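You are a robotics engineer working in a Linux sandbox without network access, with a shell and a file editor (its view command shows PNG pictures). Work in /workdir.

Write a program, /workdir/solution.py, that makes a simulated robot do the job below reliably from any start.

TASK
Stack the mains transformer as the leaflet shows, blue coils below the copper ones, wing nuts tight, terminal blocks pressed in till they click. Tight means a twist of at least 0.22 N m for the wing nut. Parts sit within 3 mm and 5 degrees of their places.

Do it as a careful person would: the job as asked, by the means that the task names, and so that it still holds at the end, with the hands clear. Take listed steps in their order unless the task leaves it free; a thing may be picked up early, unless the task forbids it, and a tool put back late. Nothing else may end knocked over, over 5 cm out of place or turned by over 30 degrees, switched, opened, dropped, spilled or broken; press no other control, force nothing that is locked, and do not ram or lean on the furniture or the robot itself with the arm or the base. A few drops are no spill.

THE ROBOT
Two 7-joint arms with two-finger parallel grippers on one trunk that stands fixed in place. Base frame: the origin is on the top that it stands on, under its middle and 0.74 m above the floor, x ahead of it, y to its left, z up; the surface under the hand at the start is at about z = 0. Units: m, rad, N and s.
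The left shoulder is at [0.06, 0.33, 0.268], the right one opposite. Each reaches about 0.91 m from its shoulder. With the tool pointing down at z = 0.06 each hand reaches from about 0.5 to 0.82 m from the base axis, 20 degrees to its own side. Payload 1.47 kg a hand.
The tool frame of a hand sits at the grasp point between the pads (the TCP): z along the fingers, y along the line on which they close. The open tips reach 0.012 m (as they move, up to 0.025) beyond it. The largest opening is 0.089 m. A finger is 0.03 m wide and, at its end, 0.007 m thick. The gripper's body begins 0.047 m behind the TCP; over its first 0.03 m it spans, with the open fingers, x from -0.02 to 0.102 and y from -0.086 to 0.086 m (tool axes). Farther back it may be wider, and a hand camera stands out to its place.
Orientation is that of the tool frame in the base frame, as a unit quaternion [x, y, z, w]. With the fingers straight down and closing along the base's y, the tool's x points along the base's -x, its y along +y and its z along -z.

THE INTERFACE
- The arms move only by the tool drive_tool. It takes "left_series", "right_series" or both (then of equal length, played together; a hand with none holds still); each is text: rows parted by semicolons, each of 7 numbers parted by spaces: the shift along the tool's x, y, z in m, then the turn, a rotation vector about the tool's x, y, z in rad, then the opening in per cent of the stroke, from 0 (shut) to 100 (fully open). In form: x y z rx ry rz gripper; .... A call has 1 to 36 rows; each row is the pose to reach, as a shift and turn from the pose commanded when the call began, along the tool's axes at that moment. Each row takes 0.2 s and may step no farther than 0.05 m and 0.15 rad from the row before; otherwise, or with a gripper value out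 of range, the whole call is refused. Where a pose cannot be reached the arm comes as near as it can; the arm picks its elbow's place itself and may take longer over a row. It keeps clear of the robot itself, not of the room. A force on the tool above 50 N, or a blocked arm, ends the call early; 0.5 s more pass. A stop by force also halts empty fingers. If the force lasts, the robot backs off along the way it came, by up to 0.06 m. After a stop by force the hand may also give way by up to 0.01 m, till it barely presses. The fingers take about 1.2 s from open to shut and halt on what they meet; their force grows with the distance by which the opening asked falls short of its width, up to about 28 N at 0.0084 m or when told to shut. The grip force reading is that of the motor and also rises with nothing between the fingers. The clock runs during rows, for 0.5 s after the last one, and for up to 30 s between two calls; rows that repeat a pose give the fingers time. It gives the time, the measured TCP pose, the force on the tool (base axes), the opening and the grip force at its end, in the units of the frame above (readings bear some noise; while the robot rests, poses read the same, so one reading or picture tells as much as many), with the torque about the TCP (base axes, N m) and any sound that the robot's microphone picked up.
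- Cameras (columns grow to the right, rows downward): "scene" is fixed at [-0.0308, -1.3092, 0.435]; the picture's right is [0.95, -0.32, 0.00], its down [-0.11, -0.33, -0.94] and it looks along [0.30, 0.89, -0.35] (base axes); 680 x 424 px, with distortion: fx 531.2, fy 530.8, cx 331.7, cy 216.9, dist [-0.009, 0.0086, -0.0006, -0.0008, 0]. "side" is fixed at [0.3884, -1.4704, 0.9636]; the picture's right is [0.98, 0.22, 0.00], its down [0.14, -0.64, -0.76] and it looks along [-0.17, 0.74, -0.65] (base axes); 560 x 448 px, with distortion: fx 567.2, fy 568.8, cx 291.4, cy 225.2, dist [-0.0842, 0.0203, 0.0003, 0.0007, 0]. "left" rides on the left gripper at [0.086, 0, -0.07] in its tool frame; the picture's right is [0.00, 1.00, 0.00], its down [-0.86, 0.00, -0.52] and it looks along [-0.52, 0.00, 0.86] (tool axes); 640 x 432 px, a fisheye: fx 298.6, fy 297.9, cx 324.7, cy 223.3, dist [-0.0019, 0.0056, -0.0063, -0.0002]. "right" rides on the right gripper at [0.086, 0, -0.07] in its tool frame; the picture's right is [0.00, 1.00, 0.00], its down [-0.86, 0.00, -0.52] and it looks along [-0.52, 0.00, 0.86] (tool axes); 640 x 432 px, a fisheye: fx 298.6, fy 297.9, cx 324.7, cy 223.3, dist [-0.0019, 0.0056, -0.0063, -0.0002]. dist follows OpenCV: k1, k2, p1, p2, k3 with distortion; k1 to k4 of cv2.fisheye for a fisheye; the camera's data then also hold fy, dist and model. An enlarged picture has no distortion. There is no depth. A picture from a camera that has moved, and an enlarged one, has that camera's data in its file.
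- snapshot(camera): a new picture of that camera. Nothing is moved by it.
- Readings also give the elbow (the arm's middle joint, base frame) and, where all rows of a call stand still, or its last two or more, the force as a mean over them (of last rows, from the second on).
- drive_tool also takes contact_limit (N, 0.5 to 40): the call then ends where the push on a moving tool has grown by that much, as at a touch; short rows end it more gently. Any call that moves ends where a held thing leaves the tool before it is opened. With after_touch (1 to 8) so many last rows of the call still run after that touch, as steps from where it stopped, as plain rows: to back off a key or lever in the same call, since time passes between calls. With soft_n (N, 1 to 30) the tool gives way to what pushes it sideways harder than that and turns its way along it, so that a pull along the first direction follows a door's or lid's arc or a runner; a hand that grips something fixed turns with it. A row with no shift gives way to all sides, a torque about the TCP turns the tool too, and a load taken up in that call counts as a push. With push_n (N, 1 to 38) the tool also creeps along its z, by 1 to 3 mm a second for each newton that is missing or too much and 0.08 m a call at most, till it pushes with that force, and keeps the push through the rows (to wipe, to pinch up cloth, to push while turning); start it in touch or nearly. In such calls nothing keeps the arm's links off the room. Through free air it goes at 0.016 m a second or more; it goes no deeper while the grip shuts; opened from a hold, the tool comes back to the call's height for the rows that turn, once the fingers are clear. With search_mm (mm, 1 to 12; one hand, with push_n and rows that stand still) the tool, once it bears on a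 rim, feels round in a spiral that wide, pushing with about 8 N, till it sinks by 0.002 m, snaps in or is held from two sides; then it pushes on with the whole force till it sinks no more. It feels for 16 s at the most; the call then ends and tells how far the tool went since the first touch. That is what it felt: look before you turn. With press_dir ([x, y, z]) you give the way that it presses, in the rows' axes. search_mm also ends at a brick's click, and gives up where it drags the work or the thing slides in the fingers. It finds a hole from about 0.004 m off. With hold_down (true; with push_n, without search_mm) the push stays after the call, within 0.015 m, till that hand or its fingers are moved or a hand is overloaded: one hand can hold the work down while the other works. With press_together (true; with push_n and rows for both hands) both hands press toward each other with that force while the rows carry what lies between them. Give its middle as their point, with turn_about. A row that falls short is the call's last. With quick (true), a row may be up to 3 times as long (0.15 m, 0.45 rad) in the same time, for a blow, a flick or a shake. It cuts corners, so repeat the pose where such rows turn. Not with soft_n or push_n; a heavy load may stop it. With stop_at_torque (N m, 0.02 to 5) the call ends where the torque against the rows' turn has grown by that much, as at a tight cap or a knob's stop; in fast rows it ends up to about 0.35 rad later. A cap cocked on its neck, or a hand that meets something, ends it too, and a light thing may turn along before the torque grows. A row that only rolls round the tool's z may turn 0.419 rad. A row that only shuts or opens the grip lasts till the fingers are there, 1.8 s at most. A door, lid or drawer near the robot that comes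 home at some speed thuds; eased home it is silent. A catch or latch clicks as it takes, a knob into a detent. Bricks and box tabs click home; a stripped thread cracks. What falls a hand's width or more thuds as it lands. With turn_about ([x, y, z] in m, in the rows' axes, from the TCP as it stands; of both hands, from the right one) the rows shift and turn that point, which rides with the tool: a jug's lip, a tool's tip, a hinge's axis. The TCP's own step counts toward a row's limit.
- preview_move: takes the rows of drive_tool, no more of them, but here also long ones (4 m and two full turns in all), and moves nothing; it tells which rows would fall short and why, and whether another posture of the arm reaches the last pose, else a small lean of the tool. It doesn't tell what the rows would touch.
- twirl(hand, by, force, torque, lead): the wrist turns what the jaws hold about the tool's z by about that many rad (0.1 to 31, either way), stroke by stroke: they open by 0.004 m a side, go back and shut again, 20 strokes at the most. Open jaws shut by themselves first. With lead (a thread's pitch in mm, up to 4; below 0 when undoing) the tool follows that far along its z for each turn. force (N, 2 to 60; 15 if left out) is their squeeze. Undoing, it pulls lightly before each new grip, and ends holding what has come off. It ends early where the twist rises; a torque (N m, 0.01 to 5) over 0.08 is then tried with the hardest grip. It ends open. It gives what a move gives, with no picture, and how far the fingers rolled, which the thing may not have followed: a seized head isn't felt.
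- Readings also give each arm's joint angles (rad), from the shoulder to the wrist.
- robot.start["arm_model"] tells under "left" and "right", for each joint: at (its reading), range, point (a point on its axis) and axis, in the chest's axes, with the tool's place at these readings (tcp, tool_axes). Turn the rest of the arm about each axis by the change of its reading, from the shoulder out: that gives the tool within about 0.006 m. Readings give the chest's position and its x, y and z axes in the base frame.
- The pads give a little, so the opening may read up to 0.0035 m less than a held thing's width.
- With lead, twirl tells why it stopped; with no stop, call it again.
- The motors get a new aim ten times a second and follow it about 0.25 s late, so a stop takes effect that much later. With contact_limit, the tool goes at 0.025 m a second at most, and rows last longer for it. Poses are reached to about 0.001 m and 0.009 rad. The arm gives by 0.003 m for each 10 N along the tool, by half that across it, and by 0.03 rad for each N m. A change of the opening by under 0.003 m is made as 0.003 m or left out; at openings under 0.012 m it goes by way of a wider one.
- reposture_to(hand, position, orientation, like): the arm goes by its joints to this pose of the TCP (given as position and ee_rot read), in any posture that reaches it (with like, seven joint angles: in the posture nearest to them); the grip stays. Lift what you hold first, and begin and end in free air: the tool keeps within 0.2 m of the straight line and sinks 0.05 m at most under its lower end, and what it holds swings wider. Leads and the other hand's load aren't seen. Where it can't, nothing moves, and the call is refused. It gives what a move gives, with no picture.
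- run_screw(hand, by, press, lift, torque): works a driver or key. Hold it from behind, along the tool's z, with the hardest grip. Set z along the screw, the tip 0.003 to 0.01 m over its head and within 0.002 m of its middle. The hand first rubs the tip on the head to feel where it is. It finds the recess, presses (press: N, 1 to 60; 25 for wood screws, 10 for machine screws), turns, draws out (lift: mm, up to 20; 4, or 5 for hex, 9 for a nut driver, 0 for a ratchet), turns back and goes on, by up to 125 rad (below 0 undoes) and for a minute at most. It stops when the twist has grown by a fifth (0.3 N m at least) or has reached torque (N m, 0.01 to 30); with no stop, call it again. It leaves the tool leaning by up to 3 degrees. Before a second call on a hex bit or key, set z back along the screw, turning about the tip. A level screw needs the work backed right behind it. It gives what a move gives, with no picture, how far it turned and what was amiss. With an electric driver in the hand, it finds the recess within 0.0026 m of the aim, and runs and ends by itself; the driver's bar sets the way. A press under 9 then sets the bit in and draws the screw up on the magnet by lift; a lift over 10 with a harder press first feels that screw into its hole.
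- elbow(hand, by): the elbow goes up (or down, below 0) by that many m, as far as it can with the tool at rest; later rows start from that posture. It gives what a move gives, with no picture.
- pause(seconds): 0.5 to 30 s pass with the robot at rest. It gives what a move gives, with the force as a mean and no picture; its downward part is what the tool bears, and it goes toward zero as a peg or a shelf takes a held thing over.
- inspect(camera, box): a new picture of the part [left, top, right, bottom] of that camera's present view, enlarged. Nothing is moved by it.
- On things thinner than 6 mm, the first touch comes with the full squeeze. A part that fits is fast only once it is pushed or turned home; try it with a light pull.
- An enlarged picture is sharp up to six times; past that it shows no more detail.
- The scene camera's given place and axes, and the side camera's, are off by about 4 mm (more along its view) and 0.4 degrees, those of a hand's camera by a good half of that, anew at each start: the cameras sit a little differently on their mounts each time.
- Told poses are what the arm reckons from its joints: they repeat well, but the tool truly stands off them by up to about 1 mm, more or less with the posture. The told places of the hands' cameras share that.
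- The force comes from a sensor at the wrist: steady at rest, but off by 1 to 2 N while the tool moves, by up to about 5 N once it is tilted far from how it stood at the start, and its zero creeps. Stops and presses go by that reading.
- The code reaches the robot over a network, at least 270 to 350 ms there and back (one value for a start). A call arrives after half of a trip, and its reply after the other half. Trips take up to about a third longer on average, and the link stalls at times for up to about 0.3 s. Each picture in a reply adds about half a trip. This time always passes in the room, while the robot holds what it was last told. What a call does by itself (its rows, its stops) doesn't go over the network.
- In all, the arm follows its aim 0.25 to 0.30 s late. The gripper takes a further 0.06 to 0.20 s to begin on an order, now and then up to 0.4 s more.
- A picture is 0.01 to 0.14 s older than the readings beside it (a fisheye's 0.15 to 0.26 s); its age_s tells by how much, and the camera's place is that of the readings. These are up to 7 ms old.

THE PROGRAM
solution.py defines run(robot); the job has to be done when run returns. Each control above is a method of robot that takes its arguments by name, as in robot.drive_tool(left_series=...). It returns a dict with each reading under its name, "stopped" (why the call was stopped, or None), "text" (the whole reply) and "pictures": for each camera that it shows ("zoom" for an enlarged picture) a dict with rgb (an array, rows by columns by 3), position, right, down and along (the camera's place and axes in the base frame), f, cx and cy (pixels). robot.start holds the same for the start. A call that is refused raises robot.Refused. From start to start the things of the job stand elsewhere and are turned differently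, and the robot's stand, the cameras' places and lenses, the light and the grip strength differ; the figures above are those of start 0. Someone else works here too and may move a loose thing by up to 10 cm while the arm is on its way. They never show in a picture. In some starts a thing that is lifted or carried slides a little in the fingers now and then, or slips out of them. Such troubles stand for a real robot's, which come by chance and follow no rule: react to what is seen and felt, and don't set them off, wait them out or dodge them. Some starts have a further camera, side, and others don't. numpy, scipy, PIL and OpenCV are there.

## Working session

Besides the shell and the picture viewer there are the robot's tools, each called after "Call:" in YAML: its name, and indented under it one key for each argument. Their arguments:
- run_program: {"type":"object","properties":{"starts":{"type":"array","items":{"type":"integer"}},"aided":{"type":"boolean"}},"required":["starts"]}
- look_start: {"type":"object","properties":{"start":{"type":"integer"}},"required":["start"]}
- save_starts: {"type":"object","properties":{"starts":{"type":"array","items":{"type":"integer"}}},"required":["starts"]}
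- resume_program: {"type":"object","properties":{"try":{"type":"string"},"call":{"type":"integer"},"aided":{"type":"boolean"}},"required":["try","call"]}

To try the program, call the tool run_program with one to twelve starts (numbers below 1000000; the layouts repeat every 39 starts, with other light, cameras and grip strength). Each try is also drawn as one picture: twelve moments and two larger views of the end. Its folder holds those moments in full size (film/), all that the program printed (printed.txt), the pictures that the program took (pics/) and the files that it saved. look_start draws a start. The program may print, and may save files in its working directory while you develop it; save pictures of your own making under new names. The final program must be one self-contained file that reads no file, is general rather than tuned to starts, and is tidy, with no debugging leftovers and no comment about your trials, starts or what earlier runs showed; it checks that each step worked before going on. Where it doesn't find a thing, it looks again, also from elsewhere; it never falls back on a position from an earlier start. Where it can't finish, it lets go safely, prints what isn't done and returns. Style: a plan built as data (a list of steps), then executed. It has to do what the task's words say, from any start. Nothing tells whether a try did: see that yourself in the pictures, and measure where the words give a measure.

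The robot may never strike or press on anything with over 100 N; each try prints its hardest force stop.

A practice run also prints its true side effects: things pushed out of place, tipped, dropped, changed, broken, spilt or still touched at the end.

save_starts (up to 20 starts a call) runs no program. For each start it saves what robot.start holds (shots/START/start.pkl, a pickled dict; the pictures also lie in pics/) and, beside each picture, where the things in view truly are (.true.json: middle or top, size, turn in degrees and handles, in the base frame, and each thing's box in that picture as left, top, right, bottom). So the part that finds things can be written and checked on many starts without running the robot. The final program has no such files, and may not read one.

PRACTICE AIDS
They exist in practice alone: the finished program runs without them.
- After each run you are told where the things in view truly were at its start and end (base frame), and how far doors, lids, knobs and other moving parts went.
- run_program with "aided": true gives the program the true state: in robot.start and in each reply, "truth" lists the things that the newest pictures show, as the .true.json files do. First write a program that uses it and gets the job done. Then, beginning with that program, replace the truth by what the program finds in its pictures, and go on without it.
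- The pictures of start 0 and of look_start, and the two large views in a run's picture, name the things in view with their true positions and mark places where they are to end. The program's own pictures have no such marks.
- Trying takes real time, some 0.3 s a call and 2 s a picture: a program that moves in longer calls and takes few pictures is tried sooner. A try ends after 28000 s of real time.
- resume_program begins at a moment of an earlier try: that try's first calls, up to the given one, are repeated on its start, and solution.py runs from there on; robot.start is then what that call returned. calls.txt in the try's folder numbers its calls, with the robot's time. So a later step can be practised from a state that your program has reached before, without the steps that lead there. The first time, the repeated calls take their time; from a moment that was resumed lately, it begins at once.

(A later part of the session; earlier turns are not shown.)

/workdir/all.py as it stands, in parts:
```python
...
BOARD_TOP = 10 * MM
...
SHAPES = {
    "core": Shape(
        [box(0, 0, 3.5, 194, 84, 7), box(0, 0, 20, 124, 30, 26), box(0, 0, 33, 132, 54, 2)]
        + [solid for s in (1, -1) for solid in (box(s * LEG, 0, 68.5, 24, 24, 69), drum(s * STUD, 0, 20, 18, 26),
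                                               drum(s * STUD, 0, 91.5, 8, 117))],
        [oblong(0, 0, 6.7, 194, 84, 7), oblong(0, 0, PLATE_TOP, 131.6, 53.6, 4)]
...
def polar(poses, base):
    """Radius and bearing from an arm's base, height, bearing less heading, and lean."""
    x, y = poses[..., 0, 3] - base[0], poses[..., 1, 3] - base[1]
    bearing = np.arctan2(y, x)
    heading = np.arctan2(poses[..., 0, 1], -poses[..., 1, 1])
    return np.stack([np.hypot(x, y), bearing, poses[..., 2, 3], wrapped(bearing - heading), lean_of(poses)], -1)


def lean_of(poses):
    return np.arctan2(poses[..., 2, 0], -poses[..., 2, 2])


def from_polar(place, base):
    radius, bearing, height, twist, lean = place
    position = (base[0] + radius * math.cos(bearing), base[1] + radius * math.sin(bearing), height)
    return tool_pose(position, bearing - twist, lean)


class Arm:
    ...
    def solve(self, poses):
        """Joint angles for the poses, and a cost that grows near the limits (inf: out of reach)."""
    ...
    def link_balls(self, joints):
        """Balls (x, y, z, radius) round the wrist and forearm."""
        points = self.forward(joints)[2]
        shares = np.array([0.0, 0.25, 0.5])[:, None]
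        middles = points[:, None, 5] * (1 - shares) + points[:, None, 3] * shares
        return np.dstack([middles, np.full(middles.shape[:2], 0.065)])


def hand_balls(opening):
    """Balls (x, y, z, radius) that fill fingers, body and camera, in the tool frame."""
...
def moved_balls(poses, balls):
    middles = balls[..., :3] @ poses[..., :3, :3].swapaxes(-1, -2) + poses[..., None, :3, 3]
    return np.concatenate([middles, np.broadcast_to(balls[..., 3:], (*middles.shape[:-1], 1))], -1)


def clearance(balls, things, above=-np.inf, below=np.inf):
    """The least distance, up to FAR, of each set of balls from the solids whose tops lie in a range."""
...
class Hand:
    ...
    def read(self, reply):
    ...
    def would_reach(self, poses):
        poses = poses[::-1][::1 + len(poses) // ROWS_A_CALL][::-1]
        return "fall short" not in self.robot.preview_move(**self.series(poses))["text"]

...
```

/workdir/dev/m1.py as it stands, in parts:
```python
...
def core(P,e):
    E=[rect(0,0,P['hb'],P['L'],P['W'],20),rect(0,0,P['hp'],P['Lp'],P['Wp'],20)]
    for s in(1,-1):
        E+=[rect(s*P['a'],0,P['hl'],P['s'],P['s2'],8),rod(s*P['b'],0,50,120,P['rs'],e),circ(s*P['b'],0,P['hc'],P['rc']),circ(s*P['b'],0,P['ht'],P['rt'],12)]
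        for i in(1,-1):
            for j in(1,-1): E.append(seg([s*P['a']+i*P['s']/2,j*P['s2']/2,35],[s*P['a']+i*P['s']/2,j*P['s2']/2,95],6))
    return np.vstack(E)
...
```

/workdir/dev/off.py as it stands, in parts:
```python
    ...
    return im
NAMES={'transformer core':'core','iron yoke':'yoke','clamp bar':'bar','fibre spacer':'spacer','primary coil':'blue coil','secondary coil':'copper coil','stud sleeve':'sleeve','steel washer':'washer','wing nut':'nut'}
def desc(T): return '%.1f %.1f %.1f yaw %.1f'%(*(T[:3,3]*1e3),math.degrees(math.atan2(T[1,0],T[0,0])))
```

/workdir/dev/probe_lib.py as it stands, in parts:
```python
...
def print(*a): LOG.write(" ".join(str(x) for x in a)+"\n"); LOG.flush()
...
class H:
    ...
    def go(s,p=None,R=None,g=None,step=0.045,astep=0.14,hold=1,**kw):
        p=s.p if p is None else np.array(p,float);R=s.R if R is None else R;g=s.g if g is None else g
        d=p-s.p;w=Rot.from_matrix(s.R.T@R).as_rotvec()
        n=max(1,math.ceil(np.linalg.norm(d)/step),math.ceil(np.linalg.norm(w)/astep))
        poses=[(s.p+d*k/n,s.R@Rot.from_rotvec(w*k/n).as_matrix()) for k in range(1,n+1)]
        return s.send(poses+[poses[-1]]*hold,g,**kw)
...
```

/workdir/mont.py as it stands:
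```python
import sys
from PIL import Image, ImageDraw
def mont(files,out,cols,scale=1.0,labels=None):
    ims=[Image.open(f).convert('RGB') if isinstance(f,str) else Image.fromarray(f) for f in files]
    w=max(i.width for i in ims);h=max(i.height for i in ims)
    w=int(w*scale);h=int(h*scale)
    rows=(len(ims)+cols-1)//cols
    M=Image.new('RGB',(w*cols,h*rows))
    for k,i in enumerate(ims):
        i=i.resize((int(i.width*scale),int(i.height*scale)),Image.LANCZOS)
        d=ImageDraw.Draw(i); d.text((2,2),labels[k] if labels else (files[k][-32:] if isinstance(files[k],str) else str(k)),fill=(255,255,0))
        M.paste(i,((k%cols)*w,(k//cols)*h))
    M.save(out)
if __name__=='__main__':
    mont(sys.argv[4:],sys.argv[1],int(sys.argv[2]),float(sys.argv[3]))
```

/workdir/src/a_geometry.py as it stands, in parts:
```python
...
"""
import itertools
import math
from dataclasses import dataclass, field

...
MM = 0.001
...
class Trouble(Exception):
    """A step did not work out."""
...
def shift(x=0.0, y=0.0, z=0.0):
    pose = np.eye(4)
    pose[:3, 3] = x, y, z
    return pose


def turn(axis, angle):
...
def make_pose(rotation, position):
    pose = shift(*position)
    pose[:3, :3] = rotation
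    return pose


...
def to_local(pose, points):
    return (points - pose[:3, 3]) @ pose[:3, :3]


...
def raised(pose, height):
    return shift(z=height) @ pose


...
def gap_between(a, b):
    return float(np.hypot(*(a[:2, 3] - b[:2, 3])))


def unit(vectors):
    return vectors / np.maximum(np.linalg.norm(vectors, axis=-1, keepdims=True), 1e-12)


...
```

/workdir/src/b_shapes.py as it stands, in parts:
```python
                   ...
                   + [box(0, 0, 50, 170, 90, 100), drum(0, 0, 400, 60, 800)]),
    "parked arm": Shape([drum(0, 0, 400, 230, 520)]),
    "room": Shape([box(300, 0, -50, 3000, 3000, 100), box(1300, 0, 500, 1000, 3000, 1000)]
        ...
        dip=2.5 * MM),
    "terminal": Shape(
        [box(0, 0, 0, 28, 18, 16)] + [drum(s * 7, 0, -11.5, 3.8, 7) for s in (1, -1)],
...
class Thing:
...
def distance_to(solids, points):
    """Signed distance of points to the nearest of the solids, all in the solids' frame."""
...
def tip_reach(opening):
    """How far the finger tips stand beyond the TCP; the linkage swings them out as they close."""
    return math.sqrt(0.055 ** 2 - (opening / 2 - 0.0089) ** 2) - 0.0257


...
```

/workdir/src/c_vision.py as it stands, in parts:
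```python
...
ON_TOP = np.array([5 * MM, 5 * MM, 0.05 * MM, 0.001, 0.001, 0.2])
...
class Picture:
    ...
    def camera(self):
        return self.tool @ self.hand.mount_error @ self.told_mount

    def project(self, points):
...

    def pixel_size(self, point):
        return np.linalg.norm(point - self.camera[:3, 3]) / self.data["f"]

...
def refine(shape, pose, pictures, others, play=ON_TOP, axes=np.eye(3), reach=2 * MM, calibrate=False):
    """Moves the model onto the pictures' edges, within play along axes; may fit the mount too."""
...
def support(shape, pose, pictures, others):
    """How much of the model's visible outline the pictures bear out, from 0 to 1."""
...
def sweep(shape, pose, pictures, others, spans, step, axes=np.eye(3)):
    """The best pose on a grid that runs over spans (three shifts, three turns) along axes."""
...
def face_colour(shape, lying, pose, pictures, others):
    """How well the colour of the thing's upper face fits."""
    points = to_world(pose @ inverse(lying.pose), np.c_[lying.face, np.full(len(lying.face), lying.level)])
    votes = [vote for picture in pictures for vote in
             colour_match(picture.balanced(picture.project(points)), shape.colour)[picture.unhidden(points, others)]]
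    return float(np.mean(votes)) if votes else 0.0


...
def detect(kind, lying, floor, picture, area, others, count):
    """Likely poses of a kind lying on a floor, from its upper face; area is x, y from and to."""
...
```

```bash
cd /workdir && cat > src/e_bench.py <<'EOF'
# ---------------------------------------------------------------- what lies on the bench

# Kind, how many there are, and the height of what it is laid out on.
KIT = [("board", 1, 0), ("bar", 1, 12), ("spacer", 4, 17), ("blue coil", 2, 0), ("copper coil", 2, 0),
       ("sleeve", 2, 10), ("washer", 2, 18), ("yoke", 1, 0), ("terminal", 2, 0), ("nut", 2, 0)]
LAID_OUT_AT = {kind: height * MM for kind, _, height in KIT}
BENCH_HALF_WIDTH = 0.56
FOUND_SUPPORT, FOUND_COLOUR = 0.33, 0.45


def overlap(one, other):
    return np.concatenate([np.maximum(one[:2], other[:2]), np.minimum(one[2:], other[2:])])


def square_about(pose, half):
    return np.concatenate([pose[:2, 3] - half, pose[:2, 3] + half])


class Bench:
    """The things that have been found, and where."""

    def __init__(self):
        self.things = [Thing("robot", np.eye(4))]
        self.fitted = []
        self.room = Thing("room", np.eye(4))
        self.area = np.array([-0.05, -1.05, 0.7, 0.7])

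    def of_kind(self, kind):
        return [thing for thing in self.things if thing.kind == kind]

    def loose(self, kind):
        return [thing for thing in self.of_kind(kind) if thing not in self.fitted]

    def besides(self, *left_out):
        return [thing for thing in self.things if thing not in left_out]

    def obstacles(self, hand, *left_out):
        return self.besides(*left_out) + [self.room, Thing("parked arm", shift(hand.arm.base[0], -hand.arm.base[1]))]

    def floor_under(self, point, *left_out):
        """The height of the highest low top under the point."""
        column = np.array([(point[0], point[1], z) for z in np.arange(40, -1, -1) * MM])
        gaps = np.min([distance_to(t.shape.solids, to_local(t.pose, column)) for t in self.besides(*left_out)], 0)
        return float(column[gaps < 0.5 * MM, 2].max(initial=0.0))

    def candidates(self, kind, lying, floor, pictures, area):
        """Things of the kind that the pictures bear out, lying on the floor or on a top above it."""
        shape = SHAPES[kind]
        for picture in pictures:
            eye = picture.camera[:3, 3]
            seen = overlap(area, picture.footprint())
            if min(seen[2:] - seen[:2]) < 0.02:
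                continue
            for pose in detect(kind, lying, floor, picture, seen, self.things, 6):
                rise = max(self.floor_under(pose[:3, 3]) - floor, 0) if shape.grips else 0
                pose = shift(*(eye - pose[:3, 3]) * rise / (eye[2] - pose[2, 3])) @ pose
                if face_colour(shape, lying, pose, [picture], self.things) > FOUND_COLOUR / 2:
                    pose = refine(shape, pose, [picture], self.things, reach=3 * MM)
                    fit = support(shape, pose, [picture], self.things)
                    colour = face_colour(shape, lying, pose, [picture], self.things)
                    if fit > FOUND_SUPPORT and colour > FOUND_COLOUR:
                        yield Thing(kind, pose, fit + colour / 2)

    def find(self, kind, count, pictures, area, ways):
        """Adds the likeliest things of the kind; ways are pairs of a rest and a floor."""
        found = [thing for lying, floor in ways for thing in self.candidates(kind, lying, floor, pictures, area)]
        added = []
        for thing in sorted(found, key=lambda thing: -thing.score):
            apart = 2 * float(thing.shape.solids[:, 3:5].min(1).max()) + 10 * MM
            if len(added) < count and all(gap_between(thing.pose, other.pose) > apart for other in added):
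                added.append(thing)
        self.things += added
        return added

    def find_core(self, pictures):
        if not self.find("core", 1, pictures, self.area, [(SHAPES["core"].rests[0], 0.0)]):
            return False
        self.core = self.of_kind("core")[0]
        middle = self.core.pose[1, 3]
        self.room.pose = shift(y=middle)
        self.area[1::2] = middle - BENCH_HALF_WIDTH, middle + BENCH_HALF_WIDTH
        shape = SHAPES["leaflet"]
        near = [picture for picture in pictures if abs(picture.camera[1, 3] - middle) < 0.45]
        pose = sweep(shape, shift(0.54, middle) @ shape.rests[0].pose, near, [], (0.06, 0.25, 0, 0, 0, 0.14), 6 * MM)
        self.things.append(Thing("leaflet", refine(shape, pose, near, [], ON_TOP, reach=8 * MM)))
        return True

    def find_kit(self, pictures):
        for kind, count, _ in KIT:
            shape = SHAPES[kind]
            for thing in self.find(kind, count - len(self.of_kind(kind)), pictures, self.area,
                                   [(shape.rests[0], LAID_OUT_AT[kind])]):
                if shape.holder:
                    self.things.append(Thing(shape.holder, raised(thing.pose, -thing.pose[2, 3])))
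        for board in self.of_kind("board"):
            sides = [to_local(board.pose, washer.pose[:3, 3])[1] for washer in self.of_kind("washer")]
            if sum(sides) > 0:
                board.pose = board.pose @ turn(Z, math.pi)

    def free_spots(self, thing, near):
        """Bare places on the bench for the thing, spread out, the best first."""
        xs, ys = np.arange(0.14, 0.52, 0.02), np.arange(self.area[1] + 0.1, self.area[3] - 0.1, 0.02)
        points = np.array(list(itertools.product(xs, ys, [5 * MM])))
        room = np.min([distance_to(t.shape.solids, to_local(t.pose, points)) for t in self.besides(thing)], 0)
        room -= thing.shape.radius
        cost = np.linalg.norm(points[:, :2] - near, axis=1) + 5 * np.clip(0.06 - room, 0, None)
        cost[room < 15 * MM] = np.inf
        while np.isfinite(cost.min()):
            best = points[cost.argmin()]
            cost[np.linalg.norm(points - best, axis=1) < 0.09] = np.inf
            yield shift(best[0], best[1])


EOF
cat > src/f_planner.py <<'EOF'
# ---------------------------------------------------------------- choosing grips and routes

LEANS = (math.radians(-32), math.radians(62))
FINGER_ROOM, LET_GO_ROOM = 6 * MM, 3 * MM       # between a pad and the part, going in and coming out
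TIP_CLEAR, LET_GO_HEIGHT = 0.7 * MM, 3.5 * MM
LOOK_HEIGHT = 70 * MM
EXTRA_LEG, GOOD_ROUTE = 1.5, 2.0


@dataclass(eq=False)
class Grip:
    tool: np.ndarray        # in the part's frame
    width: float
    cost: float


@dataclass(eq=False)
class Seat:
    """Where a part is to go. It is lowered the last rise over or into the holder."""
    pose: np.ndarray        # in the frame of the holder, or of the base if there is none
    holder: Thing = None
    rise: float = 0.0
    max_lean: float = LEANS[1]

    @property
    def place(self):
        return self.holder.pose @ self.pose if self.holder else self.pose


@dataclass(eq=False)
class Leg:
    hand: Hand
    grip: Grip
    seat: Seat
    last: bool


def undersides(shape, standing=False):
    """The shape's resting poses, one for each side that it can lie on."""
    poses = [lying.pose @ same for lying in shape.rests if lying.stands or not standing for same in shape.alike]
    return list({tuple(np.round(pose[2], 4) + 0.0): pose for pose in poses[::-1]}.values())


def best_cover(patch, floors):
    """Where the middle of the pads' tip goes (tool x, z) to cover the patch best, clear of the floors."""
    tips = np.dstack(np.meshgrid(np.arange(-16, 16.1, 1), np.arange(-8, 16.1, 0.25))).reshape(-1, 2) * MM
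    tips += patch.mean(0)
    for down, depth in floors:
        tips = tips[tips @ down + 11 * MM * abs(down[0]) - 4.5 * MM * (down[1] - 1) <= depth]
    if not len(tips):
        return None, 0.0
    offset = patch - tips[:, None]
    inside = np.minimum(15.5 * MM - abs(offset[..., 0]), -offset[..., 1])
    cover = np.clip(inside / (3 * MM), 0, 1).mean(1)
    best = np.argmax(cover - 2 * abs(tips[:, 0] - patch[:, 0].mean()) - tips[:, 1])
    return tips[best], float(cover[best])


@functools.cache
def grips_of(kind):
    """All ways to hold a part with the closing axis level and the tips clear of what it lies on."""
    shape, grips = SHAPES[kind], {}
    sides = undersides(shape)
    for (axis, width, patch), sign, angle in itertools.product(shape.grips, (1, -1), np.arange(24) * math.pi / 12):
        ahead = np.eye(3)[Z if abs(axis[Z]) < 0.5 else Y]
        frame = make_pose(np.stack([np.cross(sign * axis, ahead), sign * axis, ahead], 1), (0, 0, 0)) @ turn(Y, angle)
        floors = [(-(side @ frame)[2, ::2], side[2, 3]) for side in sides
                  if abs((side @ frame)[2, 1]) < 0.01 and LEANS[0] < lean_of(side @ frame) < LEANS[1]]
        for dips in itertools.product({-TIP_CLEAR, shape.dip or -TIP_CLEAR}, repeat=len(floors)) if floors else []:
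            tip, cover = best_cover(to_local(frame, patch)[:, ::2],
                                    [(down, depth + dip) for (down, depth), dip in zip(floors, dips)])
            if cover > 0.12:
                tool = frame @ shift(tip[0], 0, tip[1] - tip_reach(width))
                balls = moved_balls(raised(tool, 0), hand_balls(width + 2 * FINGER_ROOM))
                if clearance(balls, [Thing(kind, np.eye(4))]) > 2 * MM:
                    grips[np.round(tool, 5).tobytes()] = Grip(tool, width, 1.5 * (1 - cover))
    return list(grips.values())


class Planner:
    """Finds the hand, the grip and the stops by which a part gets to its seat."""

    def __init__(self, bench, hands):
        self.bench, self.hands = bench, hands
        self.failed = []        # tool poses that a hand did not reach after all

    def tool_costs(self, hand, tools, width, thing, floor, rise, placing):
        """What speaks against working at the tool poses, coming down from above (inf: impossible)."""
        joints, costs = hand.arm.solve(tools)
        for other, tool in self.failed:
            if other is hand:
                costs[np.linalg.norm((tools - tool)[:, :3] * (0.2, 0.2, 0.2, 1), axis=(1, 2)) < 0.04] = np.inf
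        good = np.flatnonzero(np.isfinite(costs))
        if len(good):
            tools, top = tools[good], rise + (LOOK_HEIGHT / 2 if placing else LOOK_HEIGHT)
            obstacles = self.bench.obstacles(hand, thing)
            balls = moved_balls(tools, hand_balls(width + 2 * (LET_GO_ROOM if placing else FINGER_ROOM)))
            balls = np.hstack([balls, hand.arm.link_balls(joints[good])]) + (0, 0, LET_GO_HEIGHT * placing, 0)
            under = clearance(balls, obstacles, below=floor + 1.5 * MM)
            beside = np.min([clearance(balls + (0, 0, height, 0), obstacles, above=floor + 1.5 * MM)
                             for height in np.linspace(0, top, 2 + int(top / 0.025))], 0)
            costs[good] += (0.5 * hand.arm.solve(raised(tools, top))[1] + 1.2 * abs(lean_of(tools))
                            + np.clip(1 - beside / (12 * MM), 0, 1))
            costs[good[(under < -0.6 * MM) | (beside < 1.5 * MM)]] = np.inf
        return costs

    def costs(self, thing, poses, placing, rise=0.0, max_lean=LEANS[1]):
        """Costs by pose, hand and grip of taking the thing from, or putting it in, each of the poses."""
        grips = grips_of(thing.kind)
        widths = np.array([grip.width for grip in grips])
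        tools = np.array(poses)[:, None] @ np.array([grip.tool for grip in grips])
        leans = lean_of(tools)
        usable = (abs(tools[..., 2, 1]) < 0.3) & (leans > LEANS[0] - 0.1) & (abs(leans) < max_lean + 0.03)
        floor = min(pose[2, 3] - thing.shape.solids[0, 3:6] @ abs(pose[2, :3])
                    + thing.shape.solids[0, :3] @ pose[2, :3] for pose in poses)
        costs = np.full((len(self.hands), *usable.shape), np.inf)
        for width in set(widths[usable.any(0)]):
            chosen = usable & (widths == width)
            _, first, back = np.unique(np.round(tools[chosen] + 1e-7, 4), axis=0, return_index=True, return_inverse=True)
            for k, hand in enumerate(self.hands):
                costs[k, chosen] = self.tool_costs(hand, tools[chosen][first], width, thing, floor, rise,
                                                   placing)[back.ravel()]
        return costs.swapaxes(0, 1) + [grip.cost / 2 for grip in grips]

    def stops(self, thing, seat):
        """Groups of seats in which the thing could wait for another grip, the likeliest first."""
        for board in self.bench.of_kind("board") if thing.kind == "terminal" else []:
            for side in (1, -1):
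                slot = shift(0, side * 35 * MM, BOARD_TOP + 8 * MM)
                if clearance(np.r_[(board.pose @ slot)[:3, 3], 0.02][None], self.bench.besides(board, thing)) > 0:
                    yield [Seat(slot @ turn(Z, angle), board, 7 * MM) for angle in (0, math.pi)]
        halfway = (thing.pose[:2, 3] + 2 * seat.place[:2, 3]) / 3
        for spot in itertools.islice(self.bench.free_spots(thing, halfway), 12):
            yield [Seat(spot @ turn(Z, k * math.pi / 6) @ side) for side in undersides(thing.shape, True)
                   for k in range(12)]

    def leg(self, thing, costs, seat, last):
        hand, grip = np.unravel_index(costs.argmin(), costs.shape)
        return Leg(self.hands[hand], grips_of(thing.kind)[grip], seat, last)

    def first_leg(self, thing, seat):
        """The first leg of the cheapest route, of up to three legs, from where the thing is to the seat."""
        start = self.costs(thing, [thing.pose], False)[0]
        seats = [replace(seat, pose=seat.pose @ same) for same in thing.shape.alike]
        ends = self.costs(thing, [each.place for each in seats], True, seat.rise, seat.max_lean)
        direct = (start + ends).min((1, 2))
        best, leg = direct.min(), self.leg(thing, start + ends[direct.argmin()], seats[direct.argmin()], True)
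        firsts, lasts = [], []
        for count, group in enumerate(self.stops(thing, seat)):
            if best < GOOD_ROUTE + 1.5 * count or np.isinf(start).all() or np.isinf(ends).all():
                break
            poses = [stop.place for stop in group]
            for stop, put, take in zip(group, self.costs(thing, poses, True, group[0].rise),
                                       self.costs(thing, poses, False)):
                firsts.append(((start + put).min() + EXTRA_LEG, stop, start + put, take))
                lasts.append(((take + ends.min(0)).min(), stop, put))
            firsts, lasts = ([entry for entry in entries if np.isfinite(entry[0])] for entries in (firsts, lasts))
            for there, stop, costs, take in sorted(firsts, key=lambda entry: entry[0])[:60]:
                onward = min([(take + ends.min(0)).min()]
                             + [(take + put).min() + EXTRA_LEG + rest_cost
                                for rest_cost, _, put in sorted(lasts, key=lambda entry: entry[0])[:30]])
                if there + onward < best:
                    best, leg = there + onward, self.leg(thing, costs, stop, False)
        if np.isinf(best):
            raise Trouble(f"no hand can bring the {thing.kind} to its place")
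        leg.cost = best
        return leg

    def path(self, hand, end):
        """A swing round the arm's base to the end pose, high enough above all things."""
        base, balls = hand.arm.base, hand.balls()
        obstacles = self.bench.obstacles(hand, hand.load)
        first, last = polar(hand.pose, base), polar(end, base)
        if abs(first[3]) > 2 and first[3] * hand.arm.hand_side * hand.joints[6] < 0:
            first[3] -= math.copysign(2 * math.pi, first[3])
        change = abs(last - first)
        count = 2 + int(max(change[0] / 0.03, change[1] * max(first[0], last[0]) / 0.03, *(change[3:] / 0.12)))
        shares = np.linspace(0, 1, count)
        paths = []
        for bulge in (0.0, -0.08, 0.08, -0.16, 0.16, -0.28):
            places = first + shares[:, None] * (last - first)
            places[:, 0] += bulge * np.sin(math.pi * shares) ** 0.5
            poses = np.array([from_polar(place, base) for place in places])
            spread = moved_balls(poses, balls)
            lowest = (spread[..., 2] - spread[..., 3]).min(1)
            lifts = np.maximum(0.12 - lowest, 0) if count > 3 else np.zeros(count)
            margins = np.clip(np.minimum(shares, 1 - shares) * count * 6 * MM, 1 * MM, 18 * MM)
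            for _ in range(16):
                spread = moved_balls(np.array([raised(*pair) for pair in zip(poses, lifts)]), balls)
                blocked = clearance(spread, obstacles) < margins
                lifts += 0.02 * blocked
                if not blocked.any():
                    break
            heights = np.pad(places[:, 2] + lifts, 1, mode="edge")
            poses[:, 2, 3] = np.max([heights[:-2], heights[1:-1], heights[2:]], 0)
            joints, costs = hand.arm.solve(poses[1:])
            if not blocked.any() and clearance(hand.arm.link_balls(joints), obstacles[:-1]).min() > 0:
                paths.append((min(costs.max(), 9) + 10 * lifts.max() + 2 * abs(bulge), [*poses, end]))
                if paths[-1][0] < 1.2:
                    break
        for _, poses in sorted(paths, key=lambda entry: entry[0]):
            if hand.would_reach(poses):
                return poses
        return None


EOF
python3 - <<'EOF'
s=open('/workdir/src/a_geometry.py').read()
s=s.replace("import itertools\n","import functools\nimport itertools\n").replace("import dataclass, field","import dataclass, field, replace")
open('/workdir/src/a_geometry.py','w').write(s)
s=open('/workdir/src/c_vision.py').read()
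s=s.replace('''    def pixel_size(self, point):''','''    def footprint(self):
        """The part of the bench (x, y from and to) that the picture shows well."""
        ticks = np.arange(-0.4, 0.41, 0.02)
        points = np.array(list(itertools.product(ticks, ticks, [0.0]))) + self.camera[:3, 3] * (1, 1, 0)
        steep = unit(self.camera[:3, 3] - points)[:, 2] > 0.78
        points = points[self.inside(self.project(points)) & steep, :2]
        return np.concatenate([points.min(0, initial=9), points.max(0, initial=-9)])

    def pixel_size(self, point):''')
open('/workdir/src/c_vision.py','w').write(s)
EOF
cat > dev/t6.py <<'EOF'
from off import *
for k in SHAPES:
    if SHAPES[k].grips:
        t=time.time();g=grips_of(k);print(k,len(g),'%.1fs'%(time.time()-t))
        for side in [r.pose for r in SHAPES[k].rests]:
            seen=set()
            for x in g:
                T=side@x.tool
                if abs(T[2,1])<.01 and LEANS[0]<lean_of(T)<LEANS[1]:
                    b=moved_balls(T,hand_balls(x.width));low=(b[:,2]-b[:,3])
                    tip=T@shift(z=tip_reach(x.width));c=to_local(tip,side[:3,3])
                    seen.add((round(x.width*1e3),round(math.degrees(lean_of(T))),round(low.min()*1e3,1).item(),round(x.cost,2),round(abs(c[0])*1e3),round(c[2]*1e3,1).item()))
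            print('   ',sorted(seen))
EOF
python3 dev/t6.py
```

```text
spacer 112 0.1s
    [(50, -30, -1.8, 1.01, 2, 0.8), (50, -30, 0.4, 1.21, 3, 2.7), (50, -15, -1.7, 0.72, 1, -1.8), (50, -15, 0.5, 1.09, 1, 0.5), (50, 0, -1.3, 0.2, 0, -4.3), (50, 0, 0.7, 0.6, 0, -2.3), (50, 15, -1.7, 0.72, 1, -1.8), (50, 15, 0.5, 1.09, 1, 0.5), (50, 30, -1.8, 1.01, 2, 0.7), (50, 30, 0.4, 1.21, 3, 2.7), (50, 45, -1.9, 1.06, 7, -0.5), (50, 45, 0.4, 1.27, 4, 5.7), (50, 60, -1.9, 1.01, 10, -2.7), (50, 60, 0.4, 1.23, 9, 3.5)]
blue coil 56 0.1s
    [(50, -30, 0.5, 0.38, 2, -9.2), (50, -15, 0.6, 0.27, 0, -10.5), (50, 0, 1.0, 0.0, 0, -13.0), (50, 15, 0.6, 0.27, 0, -10.5), (50, 30, 0.5, 0.38, 2, -9.2), (50, 45, 0.4, 0.4, 5, -10.8), (50, 60, 0.4, 0.36, 6, -13.2)]
copper coil 56 0.1s
    [(50, -30, 0.5, 0.38, 2, -9.2), (50, -15, 0.6, 0.27, 0, -10.5), (50, 0, 1.0, 0.0, 0, -13.0), (50, 15, 0.6, 0.27, 0, -10.5), (50, 30, 0.5, 0.38, 2, -9.2), (50, 45, 0.4, 0.4, 5, -10.8), (50, 60, 0.4, 0.36, 6, -13.2)]
yoke 56 0.1s
    [(24, -30, 0.5, 0.39, 2, -7.0), (24, -15, 0.6, 0.2, 0, -8.5), (24, 0, 2.0, 0.0, 0, -10.0), (24, 15, 0.6, 0.2, 0, -8.5), (24, 30, 0.5, 0.39, 2, -7.0), (24, 45, 0.4, 0.46, 6, -9.0), (24, 60, 0.4, 0.39, 8, -12.8)]
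bar 56 0.0s
    [(30, -30, -2.3, 0.86, 2, -1.0), (30, -30, 0.5, 1.13, 2, 2.3), (30, -15, -2.1, 0.52, 1, -3.2), (30, -15, 0.6, 0.91, 1, -0.5), (30, 0, -1.7, 0.12, 0, -5.7), (30, 0, -1.7, 0.13, 0, -5.7), (30, 0, 0.8, 0.48, 0, -3.2), (30, 15, -2.1, 0.52, 1, -3.3), (30, 15, 0.6, 0.91, 1, -0.5), (30, 30, -2.3, 0.86, 2, -1.0), (30, 30, 0.5, 1.13, 2, 2.3), (30, 45, -2.3, 0.93, 6, -1.5), (30, 45, 0.3, 1.15, 8, 0.3), (30, 60, -2.4, 0.86, 10, -5.7), (30, 60, 0.4, 1.13, 11, -2.0)]
sleeve 528 0.4s
    [(15, -30, 0.5, 0.21, 10, -40.8), (15, -30, 71.5, 0.0, 19, 24.5), (15, -15, 73.1, 0.0, 10, 27.7), (15, 0, 76.0, 0.0, 0, 29.0), (15, 15, 73.1, 0.0, 10, 27.7), (15, 30, 0.5, 0.21, 9, -40.8), (15, 30, 71.5, 0.0, 19, 24.5), (15, 45, 0.4, 0.17, 19, -33.8), (15, 45, 70.8, 0.0, 28, 19.6), (15, 60, 0.4, 0.18, 26, -24.3), (15, 60, 70.6, 0.0, 34, 13.0)]
washer 672 0.2s
    [(24, -30, -1.8, 0.14, 12, -3.2), (24, -30, 0.5, 0.78, 14, -1.8), (24, -15, -1.5, 0.22, 12, -3.0), (24, -15, 0.7, 0.96, 13, -1.0), (24, 0, -1.5, 0.23, 9, -3.0), (24, 0, 0.8, 1.05, 0, -0.7), (24, 15, -1.5, 0.22, 12, -3.0), (24, 15, 0.7, 0.96, 13, -1.0), (24, 30, -1.8, 0.14, 12, -3.2), (24, 30, 0.5, 0.78, 14, -1.8), (24, 30, 0.5, 0.78, 14, -1.7), (24, 45, -1.8, 0.11, 12, -3.2), (24, 45, 0.8, 0.75, 14, -1.5), (24, 60, -1.7, 0.12, 12, -3.0), (24, 60, 0.4, 0.75, 14, -2.3)]
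nut 72 0.1s
    [(39, -30, -2.6, 0.0, 6, -8.2), (39, -30, -2.6, 0.12, 4, -2.5), (39, -30, -2.4, 0.01, 1, -4.0), (39, -30, 0.3, 0.01, 11, -7.8), (39, -30, 0.4, 0.35, 0, -1.2), (39, -30, 0.4, 0.82, 3, 0.5), (39, -15, -0.8, 0.0, 3, -6.7), (39, -15, -0.8, 0.0, 3, -4.8), (39, -15, 0.5, 0.0, 1, -4.6), (39, -15, 0.5, 0.0, 7, -6.4), (39, 0, 3.2, 0.0, 4, -4.8), (39, 0, 3.3, 0.0, 4, -4.7), (39, 15, -0.8, 0.0, 3, -6.7), (39, 15, -0.8, 0.0, 3, -4.8), (39, 15, 0.5, 0.0, 1, -4.6), (39, 15, 0.5, 0.0, 7, -6.4), (39, 30, -2.6, 0.0, 0, -4.8), (39, 30, -2.6, 0.0, 6, -8.2), (39, 30, 0.3, 0.01, 5, -4.3), (39, 30, 0.3, 0.01, 11, -7.8), (39, 45, -2.2, 0.0, 4, -4.5), (39, 45, -2.2, 0.0, 8, -9.5), (39, 45, 0.4, 0.03, 7, -3.8), (39, 45, 0.4, 0.03, 11, -8.7), (39, 60, -2.6, 0.0, 4, -4.2), (39, 60, -2.6, 0.0, 8, -10.3), (39, 60, -2.4, 0.13, 3, -2.2), (39, 60, 0.4, 0.02, 7, -3.5), (39, 60, 0.4, 0.02, 11, -9.5), (39, 60, 1.0, 0.4, 6, -0.5)]
    [(39, -30, -2.6, 0.02, 7, -3.5), (39, -30, -1.7, 0.0, 4, -4.2), (39, -30, 0.5, 0.13, 3, -2.2), (39, -30, 0.5, 0.4, 6, -0.5), (39, -15, 3.5, 0.0, 1, -4.1), (39, 0, 7.0, 0.0, 0, -3.5), (39, 15, 3.5, 0.0, 1, -4.1), (39, 30, 1.3, 0.0, 2, -4.2), (39, 45, -0.5, 0.0, 2, -4.5), (39, 45, 1.0, 0.0, 4, -4.5), (39, 60, -2.7, 0.01, 1, -4.0), (39, 60, -2.2, 0.35, 0, -1.2), (39, 60, 0.6, 0.12, 4, -2.5), (39, 60, 1.2, 0.82, 3, 0.5)]
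terminal 40 0.0s
    [(28, -30, 0.5, 0.27, 9, -7.8), (28, -30, 0.5, 0.9, 5, 0.8), (28, -15, 0.6, 0.23, 7, -7.1), (28, -15, 0.6, 0.23, 9, -7.9), (28, 0, 0.8, 0.17, 1, -8.2), (28, 15, 0.6, 0.23, 7, -7.1), (28, 15, 0.6, 0.23, 9, -7.9), (28, 30, 0.5, 0.27, 7, -6.2), (28, 30, 0.5, 0.27, 9, -7.8), (28, 45, 0.4, 0.28, 7, -5.7), (28, 45, 0.4, 0.28, 9, -7.8), (28, 60, 0.4, 0.27, 9, -8.0), (28, 60, 1.2, 1.0, 4, 1.3)]
    [(18, -30, 0.4, 0.53, 3, -3.0), (18, -15, 0.5, 0.18, 0, -4.6), (18, 0, 2.5, 0.0, 0, -5.5), (18, 15, 0.5, 0.18, 0, -4.6), (18, 30, 0.4, 0.53, 3, -3.0), (18, 45, 0.3, 0.65, 7, -4.4), (18, 60, 0.4, 0.54, 11, -10.5), (28, -30, 0.4, 0.17, 7, -5.2), (28, -30, 0.5, 1.0, 4, 1.3), (28, -15, 0.6, 0.04, 5, -5.8), (28, 0, 2.5, 0.0, 0, -5.5), (28, 15, 0.6, 0.04, 5, -5.8), (28, 30, 0.4, 0.17, 7, -5.2), (28, 45, 0.3, 0.24, 9, -6.4), (28, 60, 0.4, 0.17, 10, -8.7), (28, 60, 0.8, 0.9, 5, 0.8)]
```

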